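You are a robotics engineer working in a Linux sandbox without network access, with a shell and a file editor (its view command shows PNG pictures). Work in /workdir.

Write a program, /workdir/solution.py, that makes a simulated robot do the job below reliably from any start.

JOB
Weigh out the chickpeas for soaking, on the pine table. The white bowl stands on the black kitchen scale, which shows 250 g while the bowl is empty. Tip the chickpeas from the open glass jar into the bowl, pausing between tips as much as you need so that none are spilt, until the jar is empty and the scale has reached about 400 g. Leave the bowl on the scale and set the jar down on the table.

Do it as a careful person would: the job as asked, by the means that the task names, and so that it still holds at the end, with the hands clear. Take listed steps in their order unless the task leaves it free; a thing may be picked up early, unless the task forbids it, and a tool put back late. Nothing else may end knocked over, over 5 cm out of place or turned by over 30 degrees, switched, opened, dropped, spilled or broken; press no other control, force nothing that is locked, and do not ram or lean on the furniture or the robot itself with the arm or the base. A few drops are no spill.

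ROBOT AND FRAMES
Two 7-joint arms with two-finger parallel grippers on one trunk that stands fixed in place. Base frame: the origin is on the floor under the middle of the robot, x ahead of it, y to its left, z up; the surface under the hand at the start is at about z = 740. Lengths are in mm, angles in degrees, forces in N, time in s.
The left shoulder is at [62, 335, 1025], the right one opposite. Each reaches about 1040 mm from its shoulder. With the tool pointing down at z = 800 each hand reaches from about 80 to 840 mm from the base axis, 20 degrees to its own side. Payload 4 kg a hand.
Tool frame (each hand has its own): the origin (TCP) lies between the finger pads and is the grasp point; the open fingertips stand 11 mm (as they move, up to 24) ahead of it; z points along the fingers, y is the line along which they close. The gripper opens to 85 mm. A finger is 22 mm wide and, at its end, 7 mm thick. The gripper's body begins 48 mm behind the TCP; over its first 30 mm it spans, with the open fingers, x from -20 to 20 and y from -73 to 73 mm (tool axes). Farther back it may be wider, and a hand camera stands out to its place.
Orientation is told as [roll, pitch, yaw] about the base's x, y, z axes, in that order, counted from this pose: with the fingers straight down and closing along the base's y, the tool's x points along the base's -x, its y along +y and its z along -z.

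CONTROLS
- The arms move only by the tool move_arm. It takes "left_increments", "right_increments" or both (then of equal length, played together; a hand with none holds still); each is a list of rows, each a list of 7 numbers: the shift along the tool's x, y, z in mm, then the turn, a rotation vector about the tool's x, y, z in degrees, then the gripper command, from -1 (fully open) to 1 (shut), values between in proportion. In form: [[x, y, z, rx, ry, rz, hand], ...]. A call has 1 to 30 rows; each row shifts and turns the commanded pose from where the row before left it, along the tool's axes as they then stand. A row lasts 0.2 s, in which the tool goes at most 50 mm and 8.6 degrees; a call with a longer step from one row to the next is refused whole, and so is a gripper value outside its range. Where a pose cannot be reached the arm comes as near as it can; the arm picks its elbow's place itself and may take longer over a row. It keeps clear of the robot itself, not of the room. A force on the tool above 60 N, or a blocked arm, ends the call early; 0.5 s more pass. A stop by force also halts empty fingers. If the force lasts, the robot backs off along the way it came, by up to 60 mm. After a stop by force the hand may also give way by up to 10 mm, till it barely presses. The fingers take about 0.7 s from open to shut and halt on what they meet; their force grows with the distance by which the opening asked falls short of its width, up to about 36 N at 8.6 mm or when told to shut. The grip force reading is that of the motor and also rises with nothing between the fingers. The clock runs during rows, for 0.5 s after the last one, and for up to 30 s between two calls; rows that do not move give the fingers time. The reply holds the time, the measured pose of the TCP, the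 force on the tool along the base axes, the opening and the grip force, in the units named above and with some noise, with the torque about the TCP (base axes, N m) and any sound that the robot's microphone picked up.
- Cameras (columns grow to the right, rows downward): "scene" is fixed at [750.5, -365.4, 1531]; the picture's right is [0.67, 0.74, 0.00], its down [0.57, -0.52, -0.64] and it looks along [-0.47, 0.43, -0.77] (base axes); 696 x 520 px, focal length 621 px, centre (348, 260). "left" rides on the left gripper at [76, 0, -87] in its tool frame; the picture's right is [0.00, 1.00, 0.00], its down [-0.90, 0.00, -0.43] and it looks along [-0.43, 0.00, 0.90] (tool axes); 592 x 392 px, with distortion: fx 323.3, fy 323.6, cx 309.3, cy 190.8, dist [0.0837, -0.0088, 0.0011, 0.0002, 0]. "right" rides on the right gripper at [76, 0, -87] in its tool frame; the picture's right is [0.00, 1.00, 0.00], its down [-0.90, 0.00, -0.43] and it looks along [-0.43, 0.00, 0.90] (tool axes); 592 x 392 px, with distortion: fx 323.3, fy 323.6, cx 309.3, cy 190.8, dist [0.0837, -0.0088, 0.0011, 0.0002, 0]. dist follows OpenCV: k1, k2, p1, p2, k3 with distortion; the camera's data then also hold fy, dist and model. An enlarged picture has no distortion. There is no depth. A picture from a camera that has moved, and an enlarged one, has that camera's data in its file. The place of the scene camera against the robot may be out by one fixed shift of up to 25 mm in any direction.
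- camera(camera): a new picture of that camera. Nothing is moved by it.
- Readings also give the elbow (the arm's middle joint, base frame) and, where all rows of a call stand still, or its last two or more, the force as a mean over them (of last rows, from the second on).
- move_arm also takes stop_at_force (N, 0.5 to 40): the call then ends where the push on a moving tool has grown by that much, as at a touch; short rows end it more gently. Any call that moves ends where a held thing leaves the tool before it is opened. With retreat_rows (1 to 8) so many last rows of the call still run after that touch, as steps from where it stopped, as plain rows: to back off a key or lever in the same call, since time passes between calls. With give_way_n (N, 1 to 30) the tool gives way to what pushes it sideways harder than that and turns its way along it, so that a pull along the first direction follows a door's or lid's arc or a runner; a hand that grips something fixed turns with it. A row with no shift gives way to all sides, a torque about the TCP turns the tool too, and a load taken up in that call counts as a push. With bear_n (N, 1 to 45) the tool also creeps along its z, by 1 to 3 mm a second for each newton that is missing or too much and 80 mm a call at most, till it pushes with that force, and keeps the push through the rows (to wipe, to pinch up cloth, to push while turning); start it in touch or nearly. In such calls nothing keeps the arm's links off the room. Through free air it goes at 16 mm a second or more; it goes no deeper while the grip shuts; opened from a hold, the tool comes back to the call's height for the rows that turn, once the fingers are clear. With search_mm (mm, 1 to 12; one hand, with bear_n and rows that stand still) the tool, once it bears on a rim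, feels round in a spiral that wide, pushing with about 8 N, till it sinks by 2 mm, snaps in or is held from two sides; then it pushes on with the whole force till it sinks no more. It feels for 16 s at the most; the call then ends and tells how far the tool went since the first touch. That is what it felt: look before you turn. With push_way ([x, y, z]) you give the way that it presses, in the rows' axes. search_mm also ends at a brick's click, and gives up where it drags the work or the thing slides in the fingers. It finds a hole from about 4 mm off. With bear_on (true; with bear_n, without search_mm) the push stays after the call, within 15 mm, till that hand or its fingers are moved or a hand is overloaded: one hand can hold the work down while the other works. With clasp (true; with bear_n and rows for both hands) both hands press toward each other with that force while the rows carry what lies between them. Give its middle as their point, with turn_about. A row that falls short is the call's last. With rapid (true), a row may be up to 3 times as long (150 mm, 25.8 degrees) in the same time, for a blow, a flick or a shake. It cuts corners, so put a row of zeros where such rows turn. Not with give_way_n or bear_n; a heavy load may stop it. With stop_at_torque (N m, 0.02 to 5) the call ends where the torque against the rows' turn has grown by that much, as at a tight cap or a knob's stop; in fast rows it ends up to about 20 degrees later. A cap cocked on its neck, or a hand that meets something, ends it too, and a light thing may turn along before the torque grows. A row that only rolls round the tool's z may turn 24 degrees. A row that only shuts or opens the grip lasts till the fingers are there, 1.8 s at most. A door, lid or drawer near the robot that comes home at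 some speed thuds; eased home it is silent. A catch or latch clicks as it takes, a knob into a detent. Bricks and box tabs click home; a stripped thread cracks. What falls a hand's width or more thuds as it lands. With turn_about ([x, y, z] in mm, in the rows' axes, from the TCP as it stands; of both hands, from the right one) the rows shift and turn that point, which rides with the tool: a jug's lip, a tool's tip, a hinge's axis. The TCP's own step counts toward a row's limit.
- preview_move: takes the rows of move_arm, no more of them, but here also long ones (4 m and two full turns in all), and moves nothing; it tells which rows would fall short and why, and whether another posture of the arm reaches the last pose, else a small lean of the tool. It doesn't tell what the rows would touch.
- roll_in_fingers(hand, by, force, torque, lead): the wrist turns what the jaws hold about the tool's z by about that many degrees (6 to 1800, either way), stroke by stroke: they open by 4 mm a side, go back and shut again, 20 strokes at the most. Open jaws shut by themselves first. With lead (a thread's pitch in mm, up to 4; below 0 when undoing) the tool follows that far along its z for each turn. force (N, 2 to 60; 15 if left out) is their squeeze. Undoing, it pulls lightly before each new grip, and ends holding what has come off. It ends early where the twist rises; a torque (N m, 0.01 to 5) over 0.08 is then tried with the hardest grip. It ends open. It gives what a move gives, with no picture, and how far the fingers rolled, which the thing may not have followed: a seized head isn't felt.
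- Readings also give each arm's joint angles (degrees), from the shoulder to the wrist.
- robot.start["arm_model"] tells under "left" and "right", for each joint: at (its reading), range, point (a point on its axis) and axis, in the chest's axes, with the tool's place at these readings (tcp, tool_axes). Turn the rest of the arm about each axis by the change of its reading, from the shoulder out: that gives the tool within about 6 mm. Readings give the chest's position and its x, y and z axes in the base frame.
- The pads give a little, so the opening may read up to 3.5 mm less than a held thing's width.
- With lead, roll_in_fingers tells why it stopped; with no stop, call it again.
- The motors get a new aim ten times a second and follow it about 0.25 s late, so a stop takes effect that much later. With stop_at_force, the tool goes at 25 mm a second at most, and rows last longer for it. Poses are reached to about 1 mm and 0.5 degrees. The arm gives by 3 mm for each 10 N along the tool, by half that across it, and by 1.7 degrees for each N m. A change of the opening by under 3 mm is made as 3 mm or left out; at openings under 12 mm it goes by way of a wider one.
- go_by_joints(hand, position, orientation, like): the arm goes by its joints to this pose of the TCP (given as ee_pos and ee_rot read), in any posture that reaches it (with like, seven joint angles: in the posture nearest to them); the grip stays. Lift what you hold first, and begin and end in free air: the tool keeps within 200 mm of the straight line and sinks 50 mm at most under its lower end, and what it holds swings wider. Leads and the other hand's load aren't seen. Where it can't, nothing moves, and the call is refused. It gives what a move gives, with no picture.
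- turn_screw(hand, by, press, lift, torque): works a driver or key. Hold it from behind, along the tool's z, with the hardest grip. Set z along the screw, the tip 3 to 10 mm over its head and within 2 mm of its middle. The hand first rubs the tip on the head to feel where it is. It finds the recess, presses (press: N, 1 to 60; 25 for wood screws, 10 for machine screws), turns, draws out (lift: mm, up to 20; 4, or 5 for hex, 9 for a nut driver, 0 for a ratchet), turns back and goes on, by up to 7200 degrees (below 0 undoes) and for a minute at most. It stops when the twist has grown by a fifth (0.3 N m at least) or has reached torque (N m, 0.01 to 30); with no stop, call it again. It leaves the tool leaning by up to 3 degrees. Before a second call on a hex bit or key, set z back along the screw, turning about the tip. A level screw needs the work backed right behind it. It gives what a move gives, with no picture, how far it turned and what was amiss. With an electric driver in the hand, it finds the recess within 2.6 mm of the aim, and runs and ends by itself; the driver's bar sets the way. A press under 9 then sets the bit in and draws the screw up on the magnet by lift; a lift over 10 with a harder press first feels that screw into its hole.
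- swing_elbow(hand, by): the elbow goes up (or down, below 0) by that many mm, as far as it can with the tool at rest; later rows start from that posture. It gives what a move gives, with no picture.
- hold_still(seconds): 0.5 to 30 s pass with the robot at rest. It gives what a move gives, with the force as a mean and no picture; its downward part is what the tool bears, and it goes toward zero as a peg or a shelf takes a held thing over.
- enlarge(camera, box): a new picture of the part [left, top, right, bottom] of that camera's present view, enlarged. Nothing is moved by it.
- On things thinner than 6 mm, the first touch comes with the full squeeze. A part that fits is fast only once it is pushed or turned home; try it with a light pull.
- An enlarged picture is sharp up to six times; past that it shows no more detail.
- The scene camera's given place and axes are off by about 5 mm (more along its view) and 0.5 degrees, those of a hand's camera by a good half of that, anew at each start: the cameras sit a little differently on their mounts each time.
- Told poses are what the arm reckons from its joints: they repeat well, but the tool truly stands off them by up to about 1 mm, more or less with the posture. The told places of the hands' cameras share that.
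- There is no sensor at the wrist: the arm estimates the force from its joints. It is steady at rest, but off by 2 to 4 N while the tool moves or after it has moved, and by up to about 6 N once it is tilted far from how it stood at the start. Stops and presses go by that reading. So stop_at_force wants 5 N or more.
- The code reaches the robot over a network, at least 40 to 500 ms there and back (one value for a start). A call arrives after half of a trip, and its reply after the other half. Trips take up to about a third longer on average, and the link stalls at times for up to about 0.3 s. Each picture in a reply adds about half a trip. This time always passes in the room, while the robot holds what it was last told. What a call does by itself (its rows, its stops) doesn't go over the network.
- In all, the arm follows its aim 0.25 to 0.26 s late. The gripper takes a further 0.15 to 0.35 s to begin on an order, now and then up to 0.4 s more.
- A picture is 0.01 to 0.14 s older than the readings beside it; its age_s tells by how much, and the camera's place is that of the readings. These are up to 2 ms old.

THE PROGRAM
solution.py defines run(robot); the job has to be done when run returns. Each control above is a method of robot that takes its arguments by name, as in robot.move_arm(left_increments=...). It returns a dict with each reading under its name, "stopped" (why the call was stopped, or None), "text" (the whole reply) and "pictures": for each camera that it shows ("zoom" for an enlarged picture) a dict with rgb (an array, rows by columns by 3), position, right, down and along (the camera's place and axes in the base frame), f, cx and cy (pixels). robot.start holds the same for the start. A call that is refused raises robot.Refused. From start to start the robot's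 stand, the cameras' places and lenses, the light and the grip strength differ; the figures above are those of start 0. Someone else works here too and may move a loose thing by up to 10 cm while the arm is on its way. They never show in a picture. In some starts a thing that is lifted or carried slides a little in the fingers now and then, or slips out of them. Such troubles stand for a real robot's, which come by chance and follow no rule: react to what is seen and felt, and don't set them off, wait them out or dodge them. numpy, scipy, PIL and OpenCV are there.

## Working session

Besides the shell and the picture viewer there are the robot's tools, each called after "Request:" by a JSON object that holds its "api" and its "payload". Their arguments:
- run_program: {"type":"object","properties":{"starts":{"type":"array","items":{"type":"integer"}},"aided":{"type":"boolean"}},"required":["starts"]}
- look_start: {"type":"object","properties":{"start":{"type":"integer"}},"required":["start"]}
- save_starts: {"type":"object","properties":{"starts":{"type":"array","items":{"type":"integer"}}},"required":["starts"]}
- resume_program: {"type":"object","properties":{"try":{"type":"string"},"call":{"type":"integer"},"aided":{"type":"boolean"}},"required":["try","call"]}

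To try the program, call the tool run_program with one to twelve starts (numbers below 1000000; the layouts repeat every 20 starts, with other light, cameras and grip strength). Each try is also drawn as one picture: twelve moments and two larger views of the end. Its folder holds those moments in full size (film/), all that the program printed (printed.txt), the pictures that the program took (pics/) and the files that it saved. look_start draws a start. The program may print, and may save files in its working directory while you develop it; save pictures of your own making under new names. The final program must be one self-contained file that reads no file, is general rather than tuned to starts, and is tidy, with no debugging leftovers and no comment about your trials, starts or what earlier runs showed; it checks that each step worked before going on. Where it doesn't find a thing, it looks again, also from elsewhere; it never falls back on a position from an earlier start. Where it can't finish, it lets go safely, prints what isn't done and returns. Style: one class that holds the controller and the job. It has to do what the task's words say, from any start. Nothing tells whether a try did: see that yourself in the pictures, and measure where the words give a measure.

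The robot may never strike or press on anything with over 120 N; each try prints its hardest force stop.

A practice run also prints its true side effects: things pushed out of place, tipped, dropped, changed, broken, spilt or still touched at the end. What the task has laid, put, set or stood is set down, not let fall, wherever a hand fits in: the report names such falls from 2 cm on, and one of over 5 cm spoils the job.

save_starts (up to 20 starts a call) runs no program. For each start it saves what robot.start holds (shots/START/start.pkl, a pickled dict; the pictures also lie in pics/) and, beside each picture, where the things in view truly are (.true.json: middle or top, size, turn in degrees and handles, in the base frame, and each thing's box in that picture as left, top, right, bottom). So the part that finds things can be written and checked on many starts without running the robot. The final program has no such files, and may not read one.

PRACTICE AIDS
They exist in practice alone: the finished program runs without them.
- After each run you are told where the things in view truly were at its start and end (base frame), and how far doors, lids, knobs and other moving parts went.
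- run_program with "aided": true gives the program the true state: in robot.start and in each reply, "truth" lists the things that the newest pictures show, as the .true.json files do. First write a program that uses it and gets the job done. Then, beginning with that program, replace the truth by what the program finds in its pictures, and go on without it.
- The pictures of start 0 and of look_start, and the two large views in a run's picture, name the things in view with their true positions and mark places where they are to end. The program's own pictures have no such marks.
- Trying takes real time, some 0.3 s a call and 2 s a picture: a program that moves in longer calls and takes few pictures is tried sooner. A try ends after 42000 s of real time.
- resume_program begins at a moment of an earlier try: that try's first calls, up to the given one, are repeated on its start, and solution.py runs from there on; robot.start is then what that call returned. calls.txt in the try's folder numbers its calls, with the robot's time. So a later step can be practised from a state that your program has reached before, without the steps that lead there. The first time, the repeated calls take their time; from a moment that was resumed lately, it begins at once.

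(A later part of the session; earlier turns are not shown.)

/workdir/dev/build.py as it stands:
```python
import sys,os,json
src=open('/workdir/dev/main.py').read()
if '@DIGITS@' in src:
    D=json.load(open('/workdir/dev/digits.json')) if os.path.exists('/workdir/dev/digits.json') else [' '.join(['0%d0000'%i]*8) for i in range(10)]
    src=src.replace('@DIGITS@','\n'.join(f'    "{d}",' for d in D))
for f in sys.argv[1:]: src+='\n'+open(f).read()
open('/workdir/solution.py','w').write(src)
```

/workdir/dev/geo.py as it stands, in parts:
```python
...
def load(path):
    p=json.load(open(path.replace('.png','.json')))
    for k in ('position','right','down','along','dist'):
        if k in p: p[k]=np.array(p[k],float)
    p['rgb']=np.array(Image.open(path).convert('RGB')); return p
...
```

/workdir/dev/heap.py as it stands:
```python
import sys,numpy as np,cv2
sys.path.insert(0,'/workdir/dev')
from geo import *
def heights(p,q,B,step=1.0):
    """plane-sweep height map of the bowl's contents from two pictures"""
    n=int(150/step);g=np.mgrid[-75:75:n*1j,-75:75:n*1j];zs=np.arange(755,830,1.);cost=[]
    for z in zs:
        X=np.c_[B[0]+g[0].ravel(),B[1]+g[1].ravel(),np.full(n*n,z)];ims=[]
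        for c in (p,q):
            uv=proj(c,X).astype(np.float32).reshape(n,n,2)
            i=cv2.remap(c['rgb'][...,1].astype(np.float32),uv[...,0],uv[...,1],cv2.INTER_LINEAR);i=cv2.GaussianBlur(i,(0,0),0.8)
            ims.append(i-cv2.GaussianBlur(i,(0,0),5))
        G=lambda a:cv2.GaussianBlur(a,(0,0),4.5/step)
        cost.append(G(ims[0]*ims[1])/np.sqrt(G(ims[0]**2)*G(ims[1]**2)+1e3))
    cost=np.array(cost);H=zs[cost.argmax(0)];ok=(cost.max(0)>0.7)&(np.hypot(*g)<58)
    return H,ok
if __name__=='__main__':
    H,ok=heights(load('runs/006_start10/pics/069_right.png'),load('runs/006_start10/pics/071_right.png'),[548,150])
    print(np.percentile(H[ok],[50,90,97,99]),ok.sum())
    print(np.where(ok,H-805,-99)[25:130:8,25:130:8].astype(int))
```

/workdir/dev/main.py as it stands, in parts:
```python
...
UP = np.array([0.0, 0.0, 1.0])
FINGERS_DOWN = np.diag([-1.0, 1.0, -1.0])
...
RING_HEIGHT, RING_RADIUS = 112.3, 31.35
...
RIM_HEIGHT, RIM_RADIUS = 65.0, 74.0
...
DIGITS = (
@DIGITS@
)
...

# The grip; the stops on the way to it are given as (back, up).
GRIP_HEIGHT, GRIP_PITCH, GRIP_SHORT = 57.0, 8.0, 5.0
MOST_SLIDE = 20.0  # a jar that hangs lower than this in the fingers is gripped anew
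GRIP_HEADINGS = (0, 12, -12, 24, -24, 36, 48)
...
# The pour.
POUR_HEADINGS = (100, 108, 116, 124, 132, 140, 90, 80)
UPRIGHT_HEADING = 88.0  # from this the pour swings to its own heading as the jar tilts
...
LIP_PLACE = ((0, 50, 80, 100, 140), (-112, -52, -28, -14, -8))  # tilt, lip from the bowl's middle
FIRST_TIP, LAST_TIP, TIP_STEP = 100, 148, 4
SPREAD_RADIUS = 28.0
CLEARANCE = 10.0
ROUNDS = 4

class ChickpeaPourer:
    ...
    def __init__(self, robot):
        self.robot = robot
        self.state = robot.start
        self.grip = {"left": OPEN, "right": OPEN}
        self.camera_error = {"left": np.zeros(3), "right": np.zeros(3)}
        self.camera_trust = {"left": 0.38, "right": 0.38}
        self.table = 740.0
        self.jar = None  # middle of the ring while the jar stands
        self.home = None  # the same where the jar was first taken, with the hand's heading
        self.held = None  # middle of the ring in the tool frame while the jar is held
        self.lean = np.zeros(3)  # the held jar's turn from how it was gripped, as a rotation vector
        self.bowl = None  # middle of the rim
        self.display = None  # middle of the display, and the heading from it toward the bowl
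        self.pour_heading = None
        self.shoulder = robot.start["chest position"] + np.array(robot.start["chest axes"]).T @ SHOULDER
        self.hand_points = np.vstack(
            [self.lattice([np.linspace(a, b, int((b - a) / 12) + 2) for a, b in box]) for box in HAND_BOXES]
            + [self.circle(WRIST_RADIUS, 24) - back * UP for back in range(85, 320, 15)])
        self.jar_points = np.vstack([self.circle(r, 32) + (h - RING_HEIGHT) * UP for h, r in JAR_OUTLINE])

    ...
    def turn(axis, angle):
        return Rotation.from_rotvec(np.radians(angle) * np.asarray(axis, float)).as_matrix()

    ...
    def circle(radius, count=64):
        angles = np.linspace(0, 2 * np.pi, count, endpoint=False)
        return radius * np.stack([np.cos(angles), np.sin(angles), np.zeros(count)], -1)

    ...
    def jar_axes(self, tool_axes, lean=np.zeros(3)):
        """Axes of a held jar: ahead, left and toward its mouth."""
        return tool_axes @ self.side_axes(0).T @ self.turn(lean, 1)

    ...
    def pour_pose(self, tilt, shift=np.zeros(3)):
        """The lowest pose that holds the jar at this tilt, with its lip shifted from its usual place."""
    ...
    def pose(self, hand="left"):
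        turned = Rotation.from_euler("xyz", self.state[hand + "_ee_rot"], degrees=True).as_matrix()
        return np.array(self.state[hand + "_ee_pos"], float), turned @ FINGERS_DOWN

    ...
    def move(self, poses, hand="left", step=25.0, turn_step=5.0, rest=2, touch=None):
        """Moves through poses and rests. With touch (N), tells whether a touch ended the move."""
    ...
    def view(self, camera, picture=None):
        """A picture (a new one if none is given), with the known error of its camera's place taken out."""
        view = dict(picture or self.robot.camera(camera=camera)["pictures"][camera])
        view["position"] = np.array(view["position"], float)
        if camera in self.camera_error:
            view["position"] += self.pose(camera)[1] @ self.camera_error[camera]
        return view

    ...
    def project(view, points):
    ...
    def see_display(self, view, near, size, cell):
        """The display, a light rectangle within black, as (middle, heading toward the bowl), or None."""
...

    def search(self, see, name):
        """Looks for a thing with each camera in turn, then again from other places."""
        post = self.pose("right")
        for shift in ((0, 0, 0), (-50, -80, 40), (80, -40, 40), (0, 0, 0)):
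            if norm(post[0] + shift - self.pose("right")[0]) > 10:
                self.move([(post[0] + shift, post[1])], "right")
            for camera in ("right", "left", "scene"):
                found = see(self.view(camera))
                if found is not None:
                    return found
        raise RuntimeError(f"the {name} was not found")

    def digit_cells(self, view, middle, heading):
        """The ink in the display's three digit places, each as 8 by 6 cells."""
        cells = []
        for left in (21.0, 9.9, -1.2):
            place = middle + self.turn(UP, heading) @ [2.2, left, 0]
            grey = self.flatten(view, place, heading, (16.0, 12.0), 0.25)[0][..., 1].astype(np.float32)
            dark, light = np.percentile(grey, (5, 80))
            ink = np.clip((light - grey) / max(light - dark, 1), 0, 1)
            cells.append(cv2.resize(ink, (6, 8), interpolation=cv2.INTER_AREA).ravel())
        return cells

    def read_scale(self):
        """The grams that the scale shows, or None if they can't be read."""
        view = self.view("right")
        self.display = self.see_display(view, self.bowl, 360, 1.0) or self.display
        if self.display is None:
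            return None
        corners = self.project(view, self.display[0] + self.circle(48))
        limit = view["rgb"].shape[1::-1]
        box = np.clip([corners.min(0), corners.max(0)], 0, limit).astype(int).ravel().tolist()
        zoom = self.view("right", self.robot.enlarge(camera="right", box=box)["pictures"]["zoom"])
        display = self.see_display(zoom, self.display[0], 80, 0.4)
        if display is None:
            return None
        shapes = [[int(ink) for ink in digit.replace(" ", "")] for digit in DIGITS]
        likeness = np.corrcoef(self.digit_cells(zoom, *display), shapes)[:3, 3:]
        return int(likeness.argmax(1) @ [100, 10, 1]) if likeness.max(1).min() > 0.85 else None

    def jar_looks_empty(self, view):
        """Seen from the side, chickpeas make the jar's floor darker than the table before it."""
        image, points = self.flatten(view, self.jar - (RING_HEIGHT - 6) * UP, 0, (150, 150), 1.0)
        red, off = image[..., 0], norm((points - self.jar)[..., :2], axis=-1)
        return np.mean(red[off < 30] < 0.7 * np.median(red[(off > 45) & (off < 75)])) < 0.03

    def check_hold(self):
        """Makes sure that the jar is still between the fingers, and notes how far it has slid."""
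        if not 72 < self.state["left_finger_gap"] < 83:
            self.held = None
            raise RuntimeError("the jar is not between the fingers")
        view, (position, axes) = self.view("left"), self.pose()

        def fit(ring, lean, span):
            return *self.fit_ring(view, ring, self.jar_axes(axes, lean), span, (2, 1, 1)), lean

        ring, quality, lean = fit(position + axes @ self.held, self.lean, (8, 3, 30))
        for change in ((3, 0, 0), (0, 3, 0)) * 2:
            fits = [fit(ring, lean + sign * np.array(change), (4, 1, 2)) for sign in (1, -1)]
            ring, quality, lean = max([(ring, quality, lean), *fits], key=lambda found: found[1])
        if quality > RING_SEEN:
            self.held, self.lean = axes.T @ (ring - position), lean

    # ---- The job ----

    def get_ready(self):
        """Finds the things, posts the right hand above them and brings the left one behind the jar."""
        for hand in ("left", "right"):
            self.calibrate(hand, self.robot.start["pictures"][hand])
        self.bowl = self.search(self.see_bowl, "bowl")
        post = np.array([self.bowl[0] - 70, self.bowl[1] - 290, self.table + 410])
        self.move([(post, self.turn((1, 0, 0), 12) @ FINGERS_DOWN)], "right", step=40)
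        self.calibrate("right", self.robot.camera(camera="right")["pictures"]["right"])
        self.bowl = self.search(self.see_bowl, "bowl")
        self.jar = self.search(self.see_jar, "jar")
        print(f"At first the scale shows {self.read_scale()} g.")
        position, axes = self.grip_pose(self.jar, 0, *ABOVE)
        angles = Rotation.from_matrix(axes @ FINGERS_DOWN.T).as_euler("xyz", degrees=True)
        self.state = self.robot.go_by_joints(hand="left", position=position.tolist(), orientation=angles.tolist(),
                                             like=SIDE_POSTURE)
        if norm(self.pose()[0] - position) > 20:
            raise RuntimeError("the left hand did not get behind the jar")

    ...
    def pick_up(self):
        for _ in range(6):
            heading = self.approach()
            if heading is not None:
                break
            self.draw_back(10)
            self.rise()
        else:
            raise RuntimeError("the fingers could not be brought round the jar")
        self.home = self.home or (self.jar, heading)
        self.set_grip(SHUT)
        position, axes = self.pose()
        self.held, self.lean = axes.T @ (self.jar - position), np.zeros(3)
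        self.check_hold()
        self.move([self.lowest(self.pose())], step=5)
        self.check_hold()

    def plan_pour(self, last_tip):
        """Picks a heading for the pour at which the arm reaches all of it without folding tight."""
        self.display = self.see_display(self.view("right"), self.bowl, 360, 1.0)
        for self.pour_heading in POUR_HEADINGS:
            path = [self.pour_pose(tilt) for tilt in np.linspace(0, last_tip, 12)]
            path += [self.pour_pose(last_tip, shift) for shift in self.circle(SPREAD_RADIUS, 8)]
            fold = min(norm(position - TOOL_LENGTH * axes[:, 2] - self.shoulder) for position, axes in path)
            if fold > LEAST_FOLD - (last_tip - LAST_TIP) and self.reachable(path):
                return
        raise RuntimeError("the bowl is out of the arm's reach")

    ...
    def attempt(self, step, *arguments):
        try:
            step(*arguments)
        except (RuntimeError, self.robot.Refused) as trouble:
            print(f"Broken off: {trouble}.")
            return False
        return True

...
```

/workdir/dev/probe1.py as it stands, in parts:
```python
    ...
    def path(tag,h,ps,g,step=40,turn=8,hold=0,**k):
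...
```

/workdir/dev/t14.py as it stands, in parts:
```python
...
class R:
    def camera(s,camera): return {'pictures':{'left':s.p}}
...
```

```bash
cd /workdir && cat > dev/t20.py <<'E'
import sys,pickle,glob,numpy as np
sys.path.insert(0,'/workdir/dev')
from heap import heights
np.set_printoptions(linewidth=200)
for d in sorted(glob.glob(sys.argv[1])):
    try: (p,q),B=pickle.load(open(d+'/stereo.pkl','rb'))
    except Exception as e: print(d,e); continue
    H,ok=heights(p,q,B)
    n=H.shape[0]; g=np.mgrid[-75:75:n*1j,-75:75:n*1j]; r=np.hypot(*g)
    print(d,np.percentile(H[ok],[10,50,90,97,99])-805,ok.sum(),'outer ring max',np.percentile(H[ok&(r>48)],[50,95])-805 if (ok&(r>48)).sum() else None)
E
python3 dev/t20.py 'runs/014_*'; cat dev/heapview.py
```

```text
runs/014_start10 [-31. -21.  -6.  -2.  -1.] 8816 outer ring max [-25. -10.]
runs/014_start13 [-30. -21.  -4.  -1.  24.] 9574 outer ring max [-26.  -8.]
runs/014_start14 [-31. -18.  -7.  -2.  -1.] 8948 outer ring max [-23. -11.]
runs/014_start15 [-32. -20.  -9.  -4.  -2.] 9137 outer ring max [-26. -10.]
runs/014_start16 [-30. -20.  -4.  -2.  -1.] 9332 outer ring max [-23. -12.]
runs/014_start17 [-30. -18.  -7.  -4.  -2.] 9394 outer ring max [-23. -11.]
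runs/014_start18 [-31. -20.  -6.  -1.   1.] 8926 outer ring max [-26.  -8.]
runs/014_start19 [-28. -19.  -6.  -3.  -1.] 9031 outer ring max [-22.  -7.]
import sys,glob,types,numpy as np,cv2,pickle
sys.path.insert(0,'dev');sys.path.insert(0,'.')
from geo import load
import importlib.util
src=open('dev/main.py').read().replace('@DIGITS@','');M={};exec(src,M)
c=M['ChickpeaPourer'](types.SimpleNamespace(start=pickle.load(open('shots/0/start.pkl','rb'))))
ims=[]
for d in sys.argv[1:]:
    v=load(sorted(glob.glob(d+'/pics/*right.png'))[-1]);B=c.see_bowl(v)
    im,_=c.flatten(v,B-[0,0,10],0,(180,180),0.6)
    l=cv2.imread(sorted(glob.glob(d+'/pics/*left.png'))[-1])
    ims.append(np.hstack([im[...,::-1],cv2.resize(l[40:340,:450],(450,300))]))
while len(ims)%2: ims.append(ims[0]*0)
cv2.imwrite('/tmp/m.png',np.vstack([np.hstack(ims[i:i+2]) for i in range(0,len(ims),2)]))
```

View /workdir/runs/014_start17/film.png

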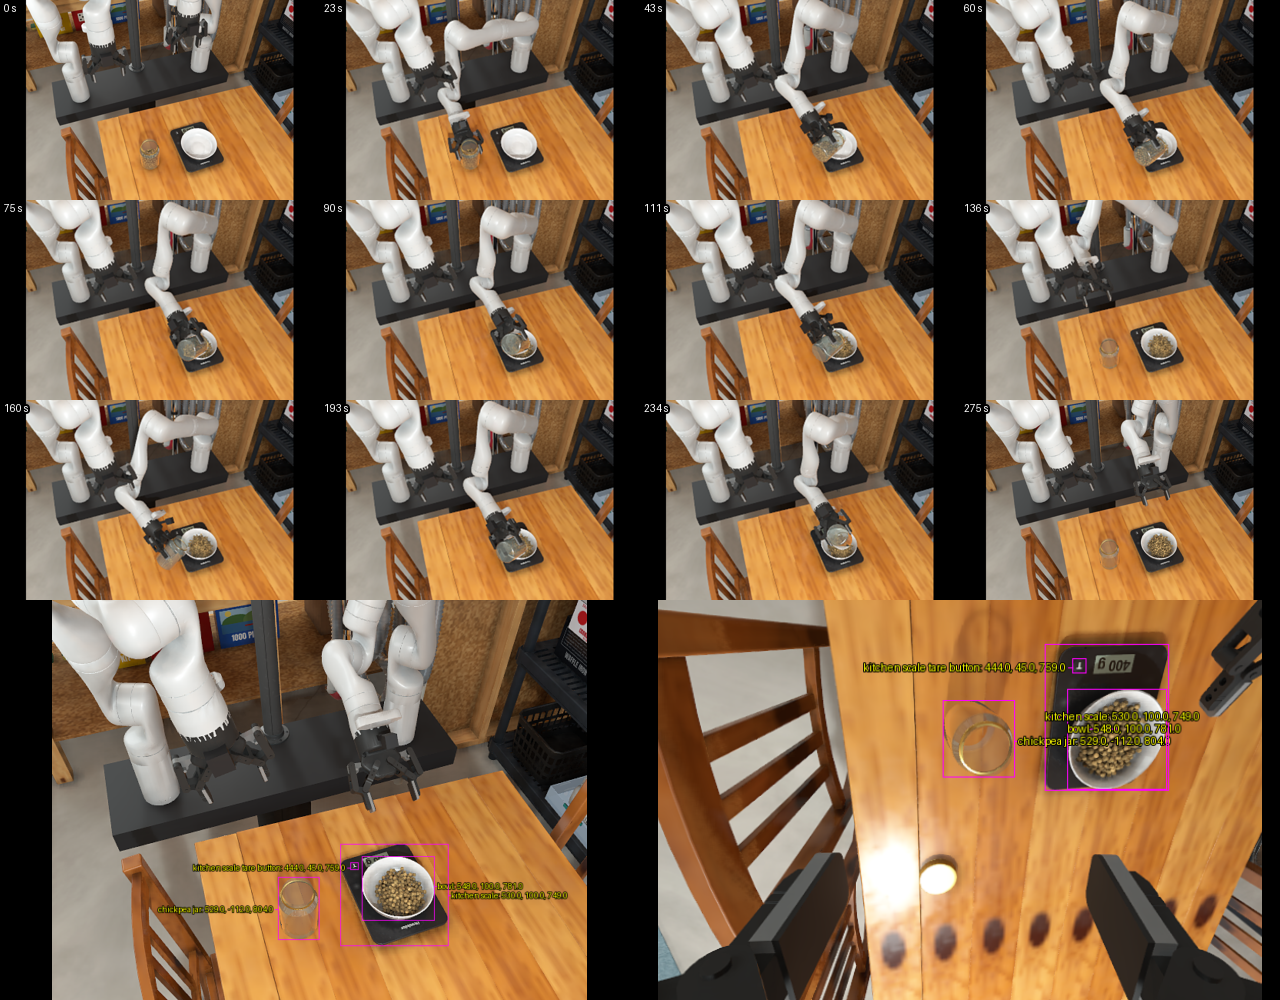

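```bash
cd /workdir && for d in runs/01[234]_*; do echo "$d $(grep -m2 see_bowl $d/dbg.txt | cut -c1-40 | tr '\n' '|') $(grep plan_pour $d/dbg.txt | tr '\n' '|') $(tr '\n' '|' < $d/printed.txt | cut -c1-200)"; done; grep -E "move_arm" runs/014_start17/dbg.txt | sed -n 58,66p | cut -c1-140; grep -h "check_hold" runs/014_start1[056]/dbg.txt | awk '{printf "%s %s %s | ", $3,$4,$5} END{print ""}' | sed 's/(array(\[//g; s/\]),//g' | cut -c1-2000
```

```text
runs/012_start10 1 see_bowl [548.5 148.4 805. ] cpu 0.2|4 see_bowl [548.9 147.2 805. ] cpu 0.1|  
numpy/lib/_function_base_impl.py:3065: RuntimeWarning: invalid value encountered in divide|  c /= stddev[
runs/012_start12 1 see_bowl [549.2  44.5 805. ] cpu 0.2|4 see_bowl [548.9  44.1 805. ] cpu 0.2|  
numpy/lib/_function_base_impl.py:3065: RuntimeWarning: invalid value encountered in divide|  c /= stddev[
runs/012_start2 1 see_bowl [543.2  94.  805. ] cpu 0.1|4 see_bowl [543.2  98.1 805. ] cpu 0.2|  
numpy/lib/_function_base_impl.py:3065: RuntimeWarning: invalid value encountered in divide|  c /= stddev[
runs/013_start1 1 see_bowl [548.1 151.  805. ] cpu 0.1|4 see_bowl [548.5 150.6 805. ] cpu 0.1| 25 plan_pour 124 cpu 0.1| At first the scale shows None g.|
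runs/013_start3 1 see_bowl None cpu 0.1|2 see_bowl [545.9  49.  805. ] cpu 0.1| 26 plan_pour 100 cpu 0.1| At first the scale shows None g.|
runs/014_start10 1 see_bowl [548.5 148.4 805. ] cpu 0.2|4 see_bowl [550.  145.8 805. ] cpu 0.2| 26 plan_pour 124 cpu 0.1| At first the scale shows 250 g.|The scale shows 400 g; the jar looks empty.|Done: the chickpeas are weighed out and the empty jar stands on the table.|
runs/014_start13 1 see_bowl [545.5 147.2 805. ] cpu 0.2|4 see_bowl [547.4 148.  805. ] cpu 0.2| 26 plan_pour 124 cpu 0.1| At first the scale shows 250 g.|The scale shows 400 g; the jar looks empty.|Done: the chickpeas are weighed out and the empty jar stands on the table.|
runs/014_start14 1 see_bowl [548.5  99.6 805. ] cpu 0.1|4 see_bowl [550.8  99.2 805. ] cpu 0.1| 26 plan_pour 116 cpu 0.1| At first the scale shows 250 g.|The scale shows 400 g; the jar looks empty.|Done: the chickpeas are weighed out and the empty jar stands on the table.|
runs/014_start15 1 see_bowl None cpu 0.1|2 see_bowl [550. 100. 805.] cpu 0.1| 27 plan_pour 116 cpu 0.1| At first the scale shows 250 g.|The scale shows 400 g; the jar looks empty.|Done: the chickpeas are weighed out and the empty jar stands on the table.|
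runs/014_start16 1 see_bowl [551.5  97.4 805. ] cpu 0.2|4 see_bowl [549.6  98.5 805. ] cpu 0.1| 26 plan_pour 116 cpu 0.1| At first the scale shows 250 g.|The scale shows 400 g; the jar looks empty.|Done: the chickpeas are weighed out and the empty jar stands on the table.|
runs/014_start17 1 see_bowl [551.1 100.8 805. ] cpu 0.2|4 see_bowl [550.4 100.8 805. ] cpu 0.2| 26 plan_pour 116 cpu 0.1|95 plan_pour 116 cpu 0.1| At first the scale shows 250 g.|The scale shows 398 g; the jar looks not empty.|The scale shows 400 g; the jar looks empty.|Done: the chickpeas are weighed out and the empty jar stands on the table.|
runs/014_start18 1 see_bowl [550.4  98.1 805. ] cpu 0.1|4 see_bowl [547.   98.9 805. ] cpu 0.2| 26 plan_pour 116 cpu 0.1| At first the scale shows 250 g.|The scale shows 400 g; the jar looks empty.|Done: the chickpeas are weighed out and the empty jar stands on the table.|
runs/014_start19 1 see_bowl [545.9  97.  805. ] cpu 0.1|4 see_bowl [548.1  97.8 805. ] cpu 0.1| 26 plan_pour 116 cpu 0.1| At first the scale shows 250 g.|The scale shows 400 g; the jar looks empty.|Done: the chickpeas are weighed out and the empty jar stands on the table.|
137   move_arm 250.2 None [574.1, -24.2, 848.2] [55, 61, -12, 92, -86, -76, -20] F [0.9, 0.3, -1.9] gap 79.2 jar None None []
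139   move_arm 255.0 None [541.9, -42.5, 806.7] [64, 73, -5, 88, -85, -85, 18] F [1.2, 0.4, -0.6] gap 79.2 jar None None []
141   move_arm 257.8 None [524.1, -111.3, 807.8] [67, 72, -4, 95, -71, -81, 14] F [0.0, 0.3, -0.7] gap 79.2 jar None None []
143   move_arm 260.7 stopped in row 9 (left hand): the force on the tool changed by as much as was asked; the commanded pose now lies on the
144   move_arm 262.9 None [525.1, -111.3, 796.6] [67, 73, -4, 95, -70, -81, 13] F [0.3, 0.6, 1.6] gap 85.1 jar None None []
145   move_arm 265.4 None [435.7, -111.4, 797.7] [76, 73, -8, 99, -78, -88, 9] F [-0.1, 0.4, 0.7] gap 85.1 jar None None []
149   move_arm 267.4 None [405.9, -111.8, 798.0] [78, 73, -9, 100, -81, -90, 9] F [-0.2, -0.6, 2.1] gap 85.1 jar None None []
150   move_arm 269.9 None [406.4, -112.2, 997.0] [76, 47, -12, 107, -85, -89, 28] F [0.3, 0.4, 0.1] gap 85.1 jar None None []
152   move_arm 272.5 None [459.7, 30.9, 974.8] [54, 26, -16, 126, -84, -60, 34] F [0.0, -0.6, 0.8] gap 85.1 jar None None []
55.9, -0.4, -2.2 | 56.2, -0.1, -2. | 55.9, -0.2, -2.5 | 55.3, 0. , | 55.4, -0.7, -2.2 | 55.6, -0.5, -2.7 | 55.8, -0.6, -2.7 | 55.7, -0.5, -2.2 | 55.5, -0.6, -2.4 | 57.2, -0.5, -2.9 | 57.2, -0.6, -2.7 | 57.3, -0.5, -2.4 | 57.6, -0.6, -2.7 | 57. , -0.7, | 57.4, -0.7, -3.2 | 57.3, -0.5, -2.9 | 57.4, -0.2, -3.4 | 57. , -0.1, | 56.8, -0.1, -2.9 | 56.6, 0.4, -1.6 | 57.3, 0.8, -0.7 | 57.2, 0. , | 55.8, -0. , | 55.9, 0.3, -2.8 | 56. , 0.3, | 55.7, 0.2, -3.1 | 54.1, -0.2, -4.3 | 54.4, -0.2, -4.6 | 54.4, 0.1, -4.6 | 54.6, 0.1, -4.7 | 54.5, -0.2, -4.6 | 54.7, -0. , | 54.1, -0. , | 54.6, -0. , | 54.5, 0.1, -4.1 | 55.2, -0. , | 55.2, -0.3, -5.2 | 54.7, -0.2, -4.9 | 55.3, -0.2, -6.5 | 54.9, -0.4, -6.5 | 54.8, -0.4, -7. | 55. , -0.3, | 55. , -0.2, | 54.6, 0.1, -6.7 | 55.5, 0.7, -2.3 | 55.5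, 0.3, -2.6 | 55.6, 0.3, -2.3 | 55.4, 0.7, -2.6 | 55.2, 0.3, -2.5 | 55.6, 0.7, -2.6 | 56.7, 0.4, -3.8 | 56.9, 0.7, -4. | 56.6, 0.8, -3.5 | 56.8, 0.4, -3.8 | 56.9, 0.3, -4. | 57. , 0.3, | 56.8, 0.3, -3.8 | 56.3, 0.4, -4.7 | 56.3, 0.8, -3.7 | 56.6, 0.4, -4.5 | 58.8, -0.1, -5.5 | 58.6, 0.3, -5.5 | 58.7, 0.5, -4.7 | 53.8, 0.8, -1.1 | 53.7, 0.4, -0.4 | 53.5, 0.5, -0.9 | 
```

```bash
cd /workdir && cp dev/main.py dev/main_v1.py && python3 - <<'E'
s=open('dev/main.py').read()
def rep(a,b):
    global s
    assert s.count(a)==1,(s.count(a),a)
    s=s.replace(a,b)
rep('''# The grip; the stops''','''# The right hand's post, from the table under the bowl, and the other places that it looks from.
POST = (-70.0, -290.0, 410.0)
LOOKOUTS = ((-50, -80, 40), (80, -40, 40), (0, 0, 0))

# The grip; the stops''')
rep('''MOST_SLIDE = 20.0  # a jar that hangs lower than this in the fingers is gripped anew''','''MOST_SLIDE = 20.0  # a jar that has slid farther than this in the fingers is gripped anew''')
rep('''FIRST_TIP, LAST_TIP, TIP_STEP = 100, 148, 4''','''FIRST_TIP, LAST_TIP, TIP_STEP = 100, 156, 4''')
rep('ROUNDS = 4','ROUNDS = 5')
rep('''        self.pour_heading = None
''','''        self.pour_heading = None
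        self.post = self.pose("right")
''')
rep('''        view = dict(picture or self.robot.camera(camera=camera)["pictures"][camera])
''','''        view = dict(picture or self.robot.camera(camera=camera)["pictures"][camera], camera=camera)
''')
a=s.index('    def search(self, see, name):'); b=s.index('    def digit_cells(')
s=s[:a]+s[b:]
a=s.index('    def read_scale(self):'); b=s.index('    def jar_looks_empty(')
s=s[:a]+'''    def see_grams(self, view):
        """The grams that the scale shows, read in an enlarged picture, or None."""
        display = self.see_display(view, self.bowl, 360, 1.0)
        if display is None:
            return None
        corners = self.project(view, display[0] + self.circle(48))
        limit = view["rgb"].shape[1::-1]
        box = np.clip([corners.min(0), corners.max(0)], 0, limit).astype(int).ravel().tolist()
        zoom = self.view(view["camera"], self.robot.enlarge(camera=view["camera"], box=box)["pictures"]["zoom"])
        display = self.see_display(zoom, display[0], 80, 0.4)
        if display is None:
            return None
        self.display = display
        shapes = [[int(ink) for ink in digit.replace(" ", "")] for digit in DIGITS]
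        likeness = np.corrcoef(self.digit_cells(zoom, *display), shapes)[:3, 3:]
        return int(likeness.argmax(1) @ [100, 10, 1]) if likeness.max(1).min() > 0.85 else None

    def views(self):
        """Pictures from both hands, then from other places of the right hand, at last from the scene camera."""
        yield self.view("right")
        yield self.view("left")
        for shift in LOOKOUTS:
            self.attempt(self.move, [(self.post[0] + shift, self.post[1])], "right")
            yield self.view("right")
        yield self.view("scene")

    def search(self, see):
        return next((found for found in map(see, self.views()) if found is not None), None)

    def find(self, see, name):
        found = self.search(see)
        if found is None:
            raise RuntimeError(f"the {name} was not found")
        return found

'''+s[b:]
s=s.replace('self.search(self.see_bowl, "bowl")','self.find(self.see_bowl, "bowl")').replace('self.search(self.see_jar, "','self.find(self.see_jar, "')
s=s.replace('self.read_scale()','self.search(self.see_grams)')
rep('''        post = np.array([self.bowl[0] - 70, self.bowl[1] - 290, self.table + 410])
        self.move([(post, self.turn((1, 0, 0), 12) @ FINGERS_DOWN)], "right", step=40)
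''','''        self.post = self.bowl - RIM_HEIGHT * UP + POST, self.turn((1, 0, 0), 12) @ FINGERS_DOWN
        self.move([self.post], "right", step=40)
''')
rep('''            self.held, self.lean = axes.T @ (ring - position), lean
''','''            self.held, self.lean = axes.T @ (ring - position), lean

    def check_firm_hold(self):
        self.check_hold()
        if abs(self.held[0] - RING_HEIGHT + GRIP_HEIGHT) > MOST_SLIDE:
            raise RuntimeError("the jar has slid too far in the fingers")
''')
rep('''            self.check_hold()
            if self.held[0] < RING_HEIGHT - GRIP_HEIGHT - MOST_SLIDE:
                raise RuntimeError("the jar has slid too far in the fingers")
            bowl''','''            self.check_firm_hold()
            bowl''')
rep('''            self.check_hold()
            tilts = np''','''            self.check_firm_hold()
            tilts = np''')
open('dev/main.py','w').write(s)
E
sed -i 's/read_scale/see_grams/' dev/dbg.py
sed -n 47,56p runs/014_start17/dbg.txt >/dev/null; grep move_arm runs/014_start17/dbg.txt | sed -n 52,56p | cut -c1-130; for s in 10 13; do grep move_arm runs/014_start$s/dbg.txt | sed -n 22,24p | cut -c1-130; done
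cat > dev/t21.py <<'E'
import sys,types,pickle,numpy as np
src=open('dev/main.py').read().replace('@DIGITS@','');M={};exec(src,M)
c=M['ChickpeaPourer'](types.SimpleNamespace(start=pickle.load(open('shots/0/start.pkl','rb'))))
c.held=np.array([55.4,0,-4.]); 
for by in (50,100,150,200,250):
  c.bowl=np.array([548,by,805.]); c.display=(np.array([444,by,758.]),0)
  for last in (148,152,156,160,164):
    out=[]
    for h in M['POUR_HEADINGS']:
        c.pour_heading=h
        path=[c.pour_pose(t) for t in np.linspace(0,last,12)]+[c.pour_pose(last,s) for s in c.circle(28,8)]
        out.append(round(min(np.linalg.norm(p-310*A[:,2]-c.shoulder) for p,A in path)))
    c.pour_heading=116
    p,A=c.pour_pose(last); J=p+A@c.held+c.jar_points@c.jar_axes(A).T
    print(by,last,out,'lip over rim %.0f'%(J[:,2].min()-805))
E
python3 dev/t21.py
```

```text
125   move_arm 219.0 None [586.7, 61.1, 890.3] [46, 61, -10, 119, -56, -91, -137] F [-0.4, 0.2, -1.4] gap 79.2 jar None None []
127   move_arm 224.1 None [584.4, 66.6, 896.0] [45, 60, -11, 120, -56, -93, -141] F [1.6, 0.3, -1.3] gap 79.2 jar None None []
129   move_arm 229.2 None [581.1, 70.9, 901.5] [45, 61, -11, 121, -55, -96, -147] F [0.2, 1.0, -0.2] gap 79.2 jar None None []
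131   move_arm 234.4 None [579.1, 76.1, 905.0] [44, 62, -12, 122, -54, -98, -150] F [-0.2, -0.4, -0.4] gap 79.2 jar None None []
133   move_arm 239.6 None [577.4, 81.5, 909.7] [43, 63, -12, 123, -54, -101, -155] F [1.4, 1.1, -1.1] gap 79.2 jar None None []
58   move_arm 110.4 None [585.4, 112.9, 895.9] [63, 61, 15, 121, -67, -73, -152] F [-2.1, 3.3, -0.5] gap 78.4 jar None None []
60   move_arm 115.9 None [582.7, 116.3, 900.4] [63, 61, 15, 121, -67, -75, -156] F [-2.5, 1.5, 1.0] gap 78.4 jar None None []
62   move_arm 121.2 None [591.3, 76.6, 875.0] [64, 55, 14, 107, -88, -58, -85] F [-0.5, 2.6, 0.9] gap 78.4 jar None None []
58   move_arm 106.5 None [585.1, 116.5, 894.6] [60, 60, 11, 121, -66, -76, -151] F [-1.7, -1.4, 1.3] gap 79.2 jar None None []
60   move_arm 111.7 None [581.4, 121.2, 899.8] [60, 61, 11, 122, -66, -79, -157] F [-2.9, -1.7, 1.6] gap 79.2 jar None None []
62   move_arm 117.0 None [589.1, 81.4, 874.4] [61, 55, 9, 108, -86, -62, -85] F [-1.7, -1.7, 0.8] gap 79.2 jar None None []
50 148 [299, 331, 367, 407, 448, 489, 270, 256] lip over rim 10
50 152 [296, 327, 363, 403, 444, 485, 269, 258] lip over rim 10
50 156 [295, 325, 361, 400, 441, 480, 269, 260] lip over rim 10
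50 160 [294, 323, 359, 397, 438, 476, 269, 262] lip over rim 15
50 164 [294, 323, 357, 396, 434, 473, 271, 266] lip over rim 22
100 148 [263, 292, 326, 365, 405, 446, 241, 237] lip over rim 10
100 152 [262, 289, 323, 361, 401, 442, 241, 239] lip over rim 10
100 156 [261, 287, 320, 358, 398, 438, 242, 242] lip over rim 10
100 160 [262, 287, 319, 356, 396, 434, 244, 245] lip over rim 15
100 164 [263, 287, 318, 355, 392, 431, 247, 249] lip over rim 22
150 148 [233, 257, 288, 325, 364, 405, 220, 222] lip over rim 10
150 152 [233, 255, 285, 321, 360, 401, 222, 226] lip over rim 10
150 156 [234, 254, 284, 319, 357, 398, 224, 230] lip over rim 10
150 160 [235, 254, 283, 317, 355, 393, 227, 235] lip over rim 15
150 164 [238, 256, 283, 317, 353, 390, 231, 239] lip over rim 22
200 148 [211, 228, 254, 288, 325, 365, 205, 218] lip over rim 10
200 152 [212, 227, 252, 285, 322, 362, 208, 224] lip over rim 10
200 156 [214, 227, 251, 283, 319, 359, 212, 224] lip over rim 10
200 160 [217, 229, 251, 282, 318, 355, 216, 224] lip over rim 15
200 164 [221, 231, 252, 282, 317, 352, 221, 224] lip over rim 22
250 148 [196, 207, 226, 255, 290, 329, 201, 211] lip over rim 10
250 152 [198, 207, 225, 253, 287, 325, 206, 210] lip over rim 10
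250 156 [201, 209, 225, 252, 285, 323, 211, 209] lip over rim 10
250 160 [205, 211, 226, 252, 284, 321, 214, 209] lip over rim 15
250 164 [210, 215, 229, 253, 284, 318, 215, 210] lip over rim 22
```

```bash
cd /workdir && sed -i 's/if fold > LEAST_FOLD - (last_tip - LAST_TIP) and/if fold > LEAST_FOLD and/' dev/main.py && python3 dev/build.py dev/dbg.py && python3 -c "import ast;ast.parse(open('solution.py').read())"
```

```text
(no output)
```

Request:
{"api": "run_program", "payload": {"starts": [20,21,22,23,24,25,26,27,28,29,30,31]}}

```text
start 20: the program ran to its end; ended at 163 s after 82 calls; force stops 0; side effects: none; picture: runs/015_start20/film.png
truly, at the start (base frame, mm): chickpea jar middle [530.0, -160.0, 804.0], turned -90.0 degrees; bowl middle [548.0, 50.0, 781.0], turned -90.0 degrees; kitchen scale tare button middle [444.0, -5.0, 759.0], slid to -0.0 (shut 0.0, open 2.0); kitchen scale middle [530.0, 50.0, 749.0], turned -90.0 degrees
truly, at the end (base frame, mm): chickpea jar middle [526.0, -160.0, 804.0], turned -89.0 degrees; bowl middle [548.0, 50.0, 781.0], turned -90.0 degrees; kitchen scale tare button middle [444.0, -5.0, 759.0], slid to -0.0 (shut 0.0, open 2.0); kitchen scale middle [530.0, 50.0, 749.0], turned -90.0 degrees
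truly, parts that move: kitchen scale tare button slides from 0 (shut) to 2 (open) mm: -0 at the start, -0 to -0 on the way, -0 at the end
At first the scale shows 250 g.
The scale shows 400 g; the jar looks empty.
Done: the chickpeas are weighed out and the empty jar stands on the table.

start 21: the program ran to its end; ended at 163 s after 82 calls; force stops 0; side effects: none; picture: runs/015_start21/film.png
truly, at the start (base frame, mm): chickpea jar middle [530.0, -60.0, 804.0], turned -90.0 degrees; bowl middle [548.0, 150.0, 781.0], turned -90.0 degrees; kitchen scale tare button middle [444.0, 95.0, 759.0], slid to -0.0 (shut 0.0, open 2.0); kitchen scale middle [530.0, 150.0, 749.0], turned -90.0 degrees
truly, at the end (base frame, mm): chickpea jar middle [530.0, -60.0, 804.0], turned -90.0 degrees; bowl middle [548.0, 150.0, 781.0], turned -90.0 degrees; kitchen scale tare button middle [444.0, 95.0, 759.0], slid to -0.0 (shut 0.0, open 2.0); kitchen scale middle [530.0, 150.0, 749.0], turned -90.0 degrees
truly, parts that move: kitchen scale tare button slides from 0 (shut) to 2 (open) mm: -0 at the start, -0 to -0 on the way, -0 at the end
At first the scale shows 250 g.
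The scale shows 400 g; the jar looks empty.
Done: the chickpeas are weighed out and the empty jar stands on the table.

start 22: the program ran to its end; ended at 166 s after 82 calls; force stops 0; side effects: none; picture: runs/015_start22/film.png
truly, at the start (base frame, mm): chickpea jar middle [530.0, -110.0, 804.0], turned -90.0 degrees; bowl middle [548.0, 100.0, 781.0], turned -90.0 degrees; kitchen scale tare button middle [444.0, 45.0, 759.0], slid to -0.0 (shut 0.0, open 2.0); kitchen scale middle [530.0, 100.0, 749.0], turned -90.0 degrees
truly, at the end (base frame, mm): chickpea jar middle [530.0, -110.0, 804.0], turned -90.0 degrees; bowl middle [548.0, 100.0, 781.0], turned -90.0 degrees; kitchen scale tare button middle [444.0, 45.0, 759.0], slid to -0.0 (shut 0.0, open 2.0); kitchen scale middle [530.0, 100.0, 749.0], turned -90.0 degrees
truly, parts that move: kitchen scale tare button slides from 0 (shut) to 2 (open) mm: -0 at the start, -0 to -0 on the way, -0 at the end
At first the scale shows 250 g.
The scale shows 400 g; the jar looks empty.
Done: the chickpeas are weighed out and the empty jar stands on the table.

start 23: the program ran to its end; ended at 147 s after 82 calls; force stops 0; side effects: none; picture: runs/015_start23/film.png
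truly, at the start (base frame, mm): chickpea jar middle [530.0, -160.0, 804.0], turned -90.0 degrees; bowl middle [548.0, 50.0, 781.0], turned -90.0 degrees; kitchen scale tare button middle [444.0, -5.0, 759.0], slid to -0.0 (shut 0.0, open 2.0); kitchen scale middle [530.0, 50.0, 749.0], turned -90.0 degrees
truly, at the end (base frame, mm): chickpea jar middle [521.0, -161.0, 804.0], turned -74.0 degrees; bowl middle [548.0, 50.0, 781.0], turned -90.0 degrees; kitchen scale tare button middle [444.0, -5.0, 759.0], slid to -0.0 (shut 0.0, open 2.0); kitchen scale middle [530.0, 50.0, 749.0], turned -90.0 degrees
truly, parts that move: kitchen scale tare button slides from 0 (shut) to 2 (open) mm: -0 at the start, -0 to -0 on the way, -0 at the end
At first the scale shows 250 g.
The scale shows 400 g; the jar looks empty.
Done: the chickpeas are weighed out and the empty jar stands on the table.

start 24: the program ran to its end; ended at 164 s after 82 calls; force stops 0; side effects: none; picture: runs/015_start24/film.png
truly, at the start (base frame, mm): chickpea jar middle [530.0, -60.0, 804.0], turned -90.0 degrees; bowl middle [548.0, 150.0, 781.0], turned -90.0 degrees; kitchen scale tare button middle [444.0, 95.0, 759.0], slid to -0.0 (shut 0.0, open 2.0)
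truly, at the end (base frame, mm): chickpea jar middle [530.0, -61.0, 804.0], turned -91.0 degrees; bowl middle [548.0, 150.0, 781.0], turned -90.0 degrees; kitchen scale tare button middle [444.0, 95.0, 759.0], slid to -0.0 (shut 0.0, open 2.0); kitchen scale middle [530.0, 150.0, 749.0], turned -90.0 degrees
truly, parts that move: kitchen scale tare button slides from 0 (shut) to 2 (open) mm: -0 at the start, -0 to -0 on the way, -0 at the end
At first the scale shows 250 g.
The scale shows 400 g; the jar looks empty.
Done: the chickpeas are weighed out and the empty jar stands on the table.

start 25: the program ran to its end; ended at 167 s after 82 calls; force stops 0; side effects: none; picture: runs/015_start25/film.png
truly, at the start (base frame, mm): chickpea jar middle [530.0, -110.0, 804.0], turned -90.0 degrees; bowl middle [548.0, 100.0, 781.0], turned -90.0 degrees; kitchen scale tare button middle [444.0, 45.0, 759.0], slid to -0.0 (shut 0.0, open 2.0); kitchen scale middle [530.0, 100.0, 749.0], turned -90.0 degrees
truly, at the end (base frame, mm): chickpea jar middle [529.0, -110.0, 804.0], turned -90.0 degrees; bowl middle [548.0, 100.0, 781.0], turned -90.0 degrees; kitchen scale tare button middle [444.0, 45.0, 759.0], slid to -0.0 (shut 0.0, open 2.0); kitchen scale middle [530.0, 100.0, 749.0], turned -90.0 degrees
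truly, parts that move: kitchen scale tare button slides from 0 (shut) to 2 (open) mm: -0 at the start, -0 to -0 on the way, -0 at the end
At first the scale shows 250 g.
The scale shows 400 g; the jar looks empty.
Done: the chickpeas are weighed out and the empty jar stands on the table.

start 26: the program ran to its end; ended at 147 s after 82 calls; force stops 0; side effects: none; picture: runs/015_start26/film.png
truly, at the start (base frame, mm): chickpea jar middle [530.0, -160.0, 804.0], turned -90.0 degrees; bowl middle [548.0, 50.0, 781.0], turned -90.0 degrees; kitchen scale tare button middle [444.0, -5.0, 759.0], slid to -0.0 (shut 0.0, open 2.0); kitchen scale middle [530.0, 50.0, 749.0], turned -90.0 degrees
truly, at the end (base frame, mm): chickpea jar middle [519.0, -160.0, 804.0], turned -105.0 degrees; bowl middle [548.0, 50.0, 781.0], turned -90.0 degrees; kitchen scale tare button middle [444.0, -5.0, 759.0], slid to -0.0 (shut 0.0, open 2.0); kitchen scale middle [530.0, 50.0, 749.0], turned -90.0 degrees
truly, parts that move: kitchen scale tare button slides from 0 (shut) to 2 (open) mm: -0 at the start, -0 to -0 on the way, -0 at the end
At first the scale shows 250 g.
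The scale shows 400 g; the jar looks empty.
Done: the chickpeas are weighed out and the empty jar stands on the table.

start 27: the program ran to its end; ended at 149 s after 82 calls; force stops 0; side effects: none; picture: runs/015_start27/film.png
truly, at the start (base frame, mm): chickpea jar middle [530.0, -60.0, 804.0], turned -90.0 degrees; bowl middle [548.0, 150.0, 781.0], turned -90.0 degrees; kitchen scale tare button middle [444.0, 95.0, 759.0], slid to -0.0 (shut 0.0, open 2.0); kitchen scale middle [530.0, 150.0, 749.0], turned -90.0 degrees
truly, at the end (base frame, mm): chickpea jar middle [530.0, -60.0, 804.0], turned -91.0 degrees; bowl middle [548.0, 150.0, 781.0], turned -90.0 degrees; kitchen scale tare button middle [444.0, 95.0, 759.0], slid to -0.0 (shut 0.0, open 2.0); kitchen scale middle [530.0, 150.0, 749.0], turned -90.0 degrees
truly, parts that move: kitchen scale tare button slides from 0 (shut) to 2 (open) mm: -0 at the start, -0 to -0 on the way, -0 at the end
At first the scale shows 250 g.
The scale shows 400 g; the jar looks empty.
Done: the chickpeas are weighed out and the empty jar stands on the table.

start 28: the program ran to its end; ended at 168 s after 82 calls; force stops 0; side effects: none; picture: runs/015_start28/film.png
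truly, at the start (base frame, mm): chickpea jar middle [530.0, -110.0, 804.0], turned -90.0 degrees; bowl middle [548.0, 100.0, 781.0], turned -90.0 degrees; kitchen scale tare button middle [444.0, 45.0, 759.0], slid to -0.0 (shut 0.0, open 2.0)
truly, at the end (base frame, mm): chickpea jar middle [523.0, -110.0, 804.0], turned -75.0 degrees; bowl middle [548.0, 100.0, 781.0], turned -90.0 degrees; kitchen scale tare button middle [444.0, 45.0, 759.0], slid to -0.0 (shut 0.0, open 2.0); kitchen scale middle [530.0, 100.0, 749.0], turned -90.0 degrees
truly, parts that move: kitchen scale tare button slides from 0 (shut) to 2 (open) mm: -0 at the start, -0 to -0 on the way, -0 at the end
At first the scale shows 250 g.
The scale shows 400 g; the jar looks empty.
Done: the chickpeas are weighed out and the empty jar stands on the table.

start 29: the program ran to its end; ended at 157 s after 82 calls; force stops 0; side effects: none; picture: runs/015_start29/film.png
truly, at the start (base frame, mm): chickpea jar middle [530.0, -160.0, 804.0], turned -90.0 degrees; bowl middle [548.0, 50.0, 781.0], turned -90.0 degrees; kitchen scale tare button middle [444.0, -5.0, 759.0], slid to -0.0 (shut 0.0, open 2.0); kitchen scale middle [530.0, 50.0, 749.0], turned -90.0 degrees
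truly, at the end (base frame, mm): chickpea jar middle [525.0, -161.0, 804.0], turned -101.0 degrees; bowl middle [548.0, 50.0, 781.0], turned -90.0 degrees; kitchen scale tare button middle [444.0, -5.0, 759.0], slid to -0.0 (shut 0.0, open 2.0); kitchen scale middle [530.0, 50.0, 749.0], turned -90.0 degrees
truly, parts that move: kitchen scale tare button slides from 0 (shut) to 2 (open) mm: -0 at the start, -0 to -0 on the way, -0 at the end
At first the scale shows 250 g.
The scale shows 400 g; the jar looks empty.
Done: the chickpeas are weighed out and the empty jar stands on the table.

start 30: the program ran to its end; ended at 164 s after 82 calls; force stops 0; side effects: none; picture: runs/015_start30/film.png
truly, at the start (base frame, mm): chickpea jar middle [530.0, -60.0, 804.0], turned -90.0 degrees; bowl middle [548.0, 150.0, 781.0], turned -90.0 degrees; kitchen scale tare button middle [444.0, 95.0, 759.0], slid to -0.0 (shut 0.0, open 2.0); kitchen scale middle [530.0, 150.0, 749.0], turned -90.0 degrees
truly, at the end (base frame, mm): chickpea jar middle [520.0, -60.0, 804.0], turned -75.0 degrees; bowl middle [548.0, 150.0, 781.0], turned -90.0 degrees; kitchen scale tare button middle [444.0, 95.0, 759.0], slid to -0.0 (shut 0.0, open 2.0); kitchen scale middle [530.0, 150.0, 749.0], turned -90.0 degrees
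truly, parts that move: kitchen scale tare button slides from 0 (shut) to 2 (open) mm: -0 at the start, -0 to -0 on the way, -0 at the end
At first the scale shows 250 g.
The scale shows 400 g; the jar looks empty.
Done: the chickpeas are weighed out and the empty jar stands on the table.

start 31: the program ran to its end; ended at 183 s after 83 calls; force stops 0; side effects: none; picture: runs/015_start31/film.png
truly, at the start (base frame, mm): chickpea jar middle [530.0, -110.0, 804.0], turned -90.0 degrees; bowl middle [548.0, 100.0, 781.0], turned -90.0 degrees; kitchen scale tare button middle [444.0, 45.0, 759.0], slid to -0.0 (shut 0.0, open 2.0); kitchen scale middle [530.0, 100.0, 749.0], turned -90.0 degrees
truly, at the end (base frame, mm): chickpea jar middle [530.0, -110.0, 804.0], turned -90.0 degrees; bowl middle [548.0, 100.0, 781.0], turned -90.0 degrees; kitchen scale tare button middle [444.0, 45.0, 759.0], slid to -0.0 (shut 0.0, open 2.0); kitchen scale middle [530.0, 100.0, 749.0], turned -90.0 degrees
truly, parts that move: kitchen scale tare button slides from 0 (shut) to 2 (open) mm: -0 at the start, -0 to -0 on the way, -0 at the end
At first the scale shows 250 g.
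The scale shows 400 g; the jar looks empty.
Done: the chickpeas are weighed out and the empty jar stands on the table.
```

```bash
cd /workdir && cat > dev/t22.py <<'E'
import sys,glob,re,numpy as np
for d in sorted(sum([glob.glob(a) for a in sys.argv[1:]],[])):
    L=open(d+'/dbg.txt').read().split('\n')
    H=[];Q=[];gaps=[]
    for i,l in enumerate(L):
        if ' check_hold ' in l:
            n=[float(x) for x in re.findall(r'-?\d+\.?\d*',l.split('check_hold')[1].split('cpu')[0])]
            if len(n)==7: H.append(n)
        m=re.search(r'\]\), ([\d.]+), \(8, 3, 30\)',l)
        if m: Q.append(float(m[1]))
        m=re.search(r'gap ([\d.]+)',l)
        if m and float(m[1])<84: gaps.append(float(m[1]))
    H=np.array(H)
    if not len(H): print(d,'no hold'); continue
    D=H[:,:3]-H[0,:3]
    ev=[(int(H[i+1,6]),*np.round(H[i+1,:3]-H[i,:3]).astype(int)[[0,2]].tolist()) for i in range(len(H)-1) if np.abs(H[i+1,:3]-H[i,:3]).max()>2.5]
    print(d[5:],'x %.0f..%.0f z %.0f..%.0f lean %.0f'%(H[:,0].min(),H[:,0].max(),H[:,2].min(),H[:,2].max(),np.abs(H[:,3:6]).max()),'minQ %.2f'%min(Q),'gap %.1f-%.1f'%(min(gaps),max(gaps)),'appr',[l.split()[2] for l in L if ' approach ' in l],ev)
E
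python3 dev/t22.py 'runs/015_*'; grep -n "None cpu" runs/015_start31/dbg.txt | head
```

```text
015_start20 x 56..56 z -7..-6 lean 0 minQ 0.42 gap 79.2-79.2 appr ['0'] []
015_start21 x 55..56 z -4..-3 lean 0 minQ 0.41 gap 79.2-79.2 appr ['0'] []
015_start22 x 55..56 z -3..-3 lean 0 minQ 0.42 gap 79.2-79.2 appr ['0'] []
015_start23 x 53..61 z -8..-1 lean 6 minQ 0.31 gap 76.3-79.2 appr ['0'] [(116, 6, -2), (120, 0, 3), (0, -4, 3)]
015_start24 x 56..56 z -4..-2 lean 0 minQ 0.36 gap 79.2-79.2 appr ['0'] []
015_start25 x 55..56 z -5..-3 lean 0 minQ 0.40 gap 79.2-79.2 appr ['0'] []
015_start26 x 51..65 z -8..-1 lean 6 minQ 0.29 gap 76.3-79.2 appr ['0'] [(0, -4, 0), (132, 3, -1), (144, 4, 6), (152, 5, 0)]
015_start27 x 55..56 z -4..6 lean 0 minQ 0.37 gap 79.2-79.2 appr ['0'] [(40, -1, 8), (75, 0, -9)]
015_start28 x 56..63 z -6..-2 lean 3 minQ 0.24 gap 76.4-79.2 appr ['0'] [(152, 3, 2)]
015_start29 x 55..58 z -8..5 lean 0 minQ 0.39 gap 77.6-79.2 appr ['0'] [(40, -1, 8), (75, 0, -9)]
015_start30 x 42..60 z -9..6 lean 3 minQ 0.27 gap 76.4-79.2 appr ['0'] [(0, -10, 1), (100, -3, -1), (124, 4, 0), (128, 6, 2), (148, 3, 1), (152, 4, 3), (0, 2, 10)]
015_start31 x 55..56 z -4..-3 lean 0 minQ 0.43 gap 79.1-79.1 appr ['0'] []
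3:1 see_bowl None cpu 0.2
48:36 see_bowl None cpu 0.2
```

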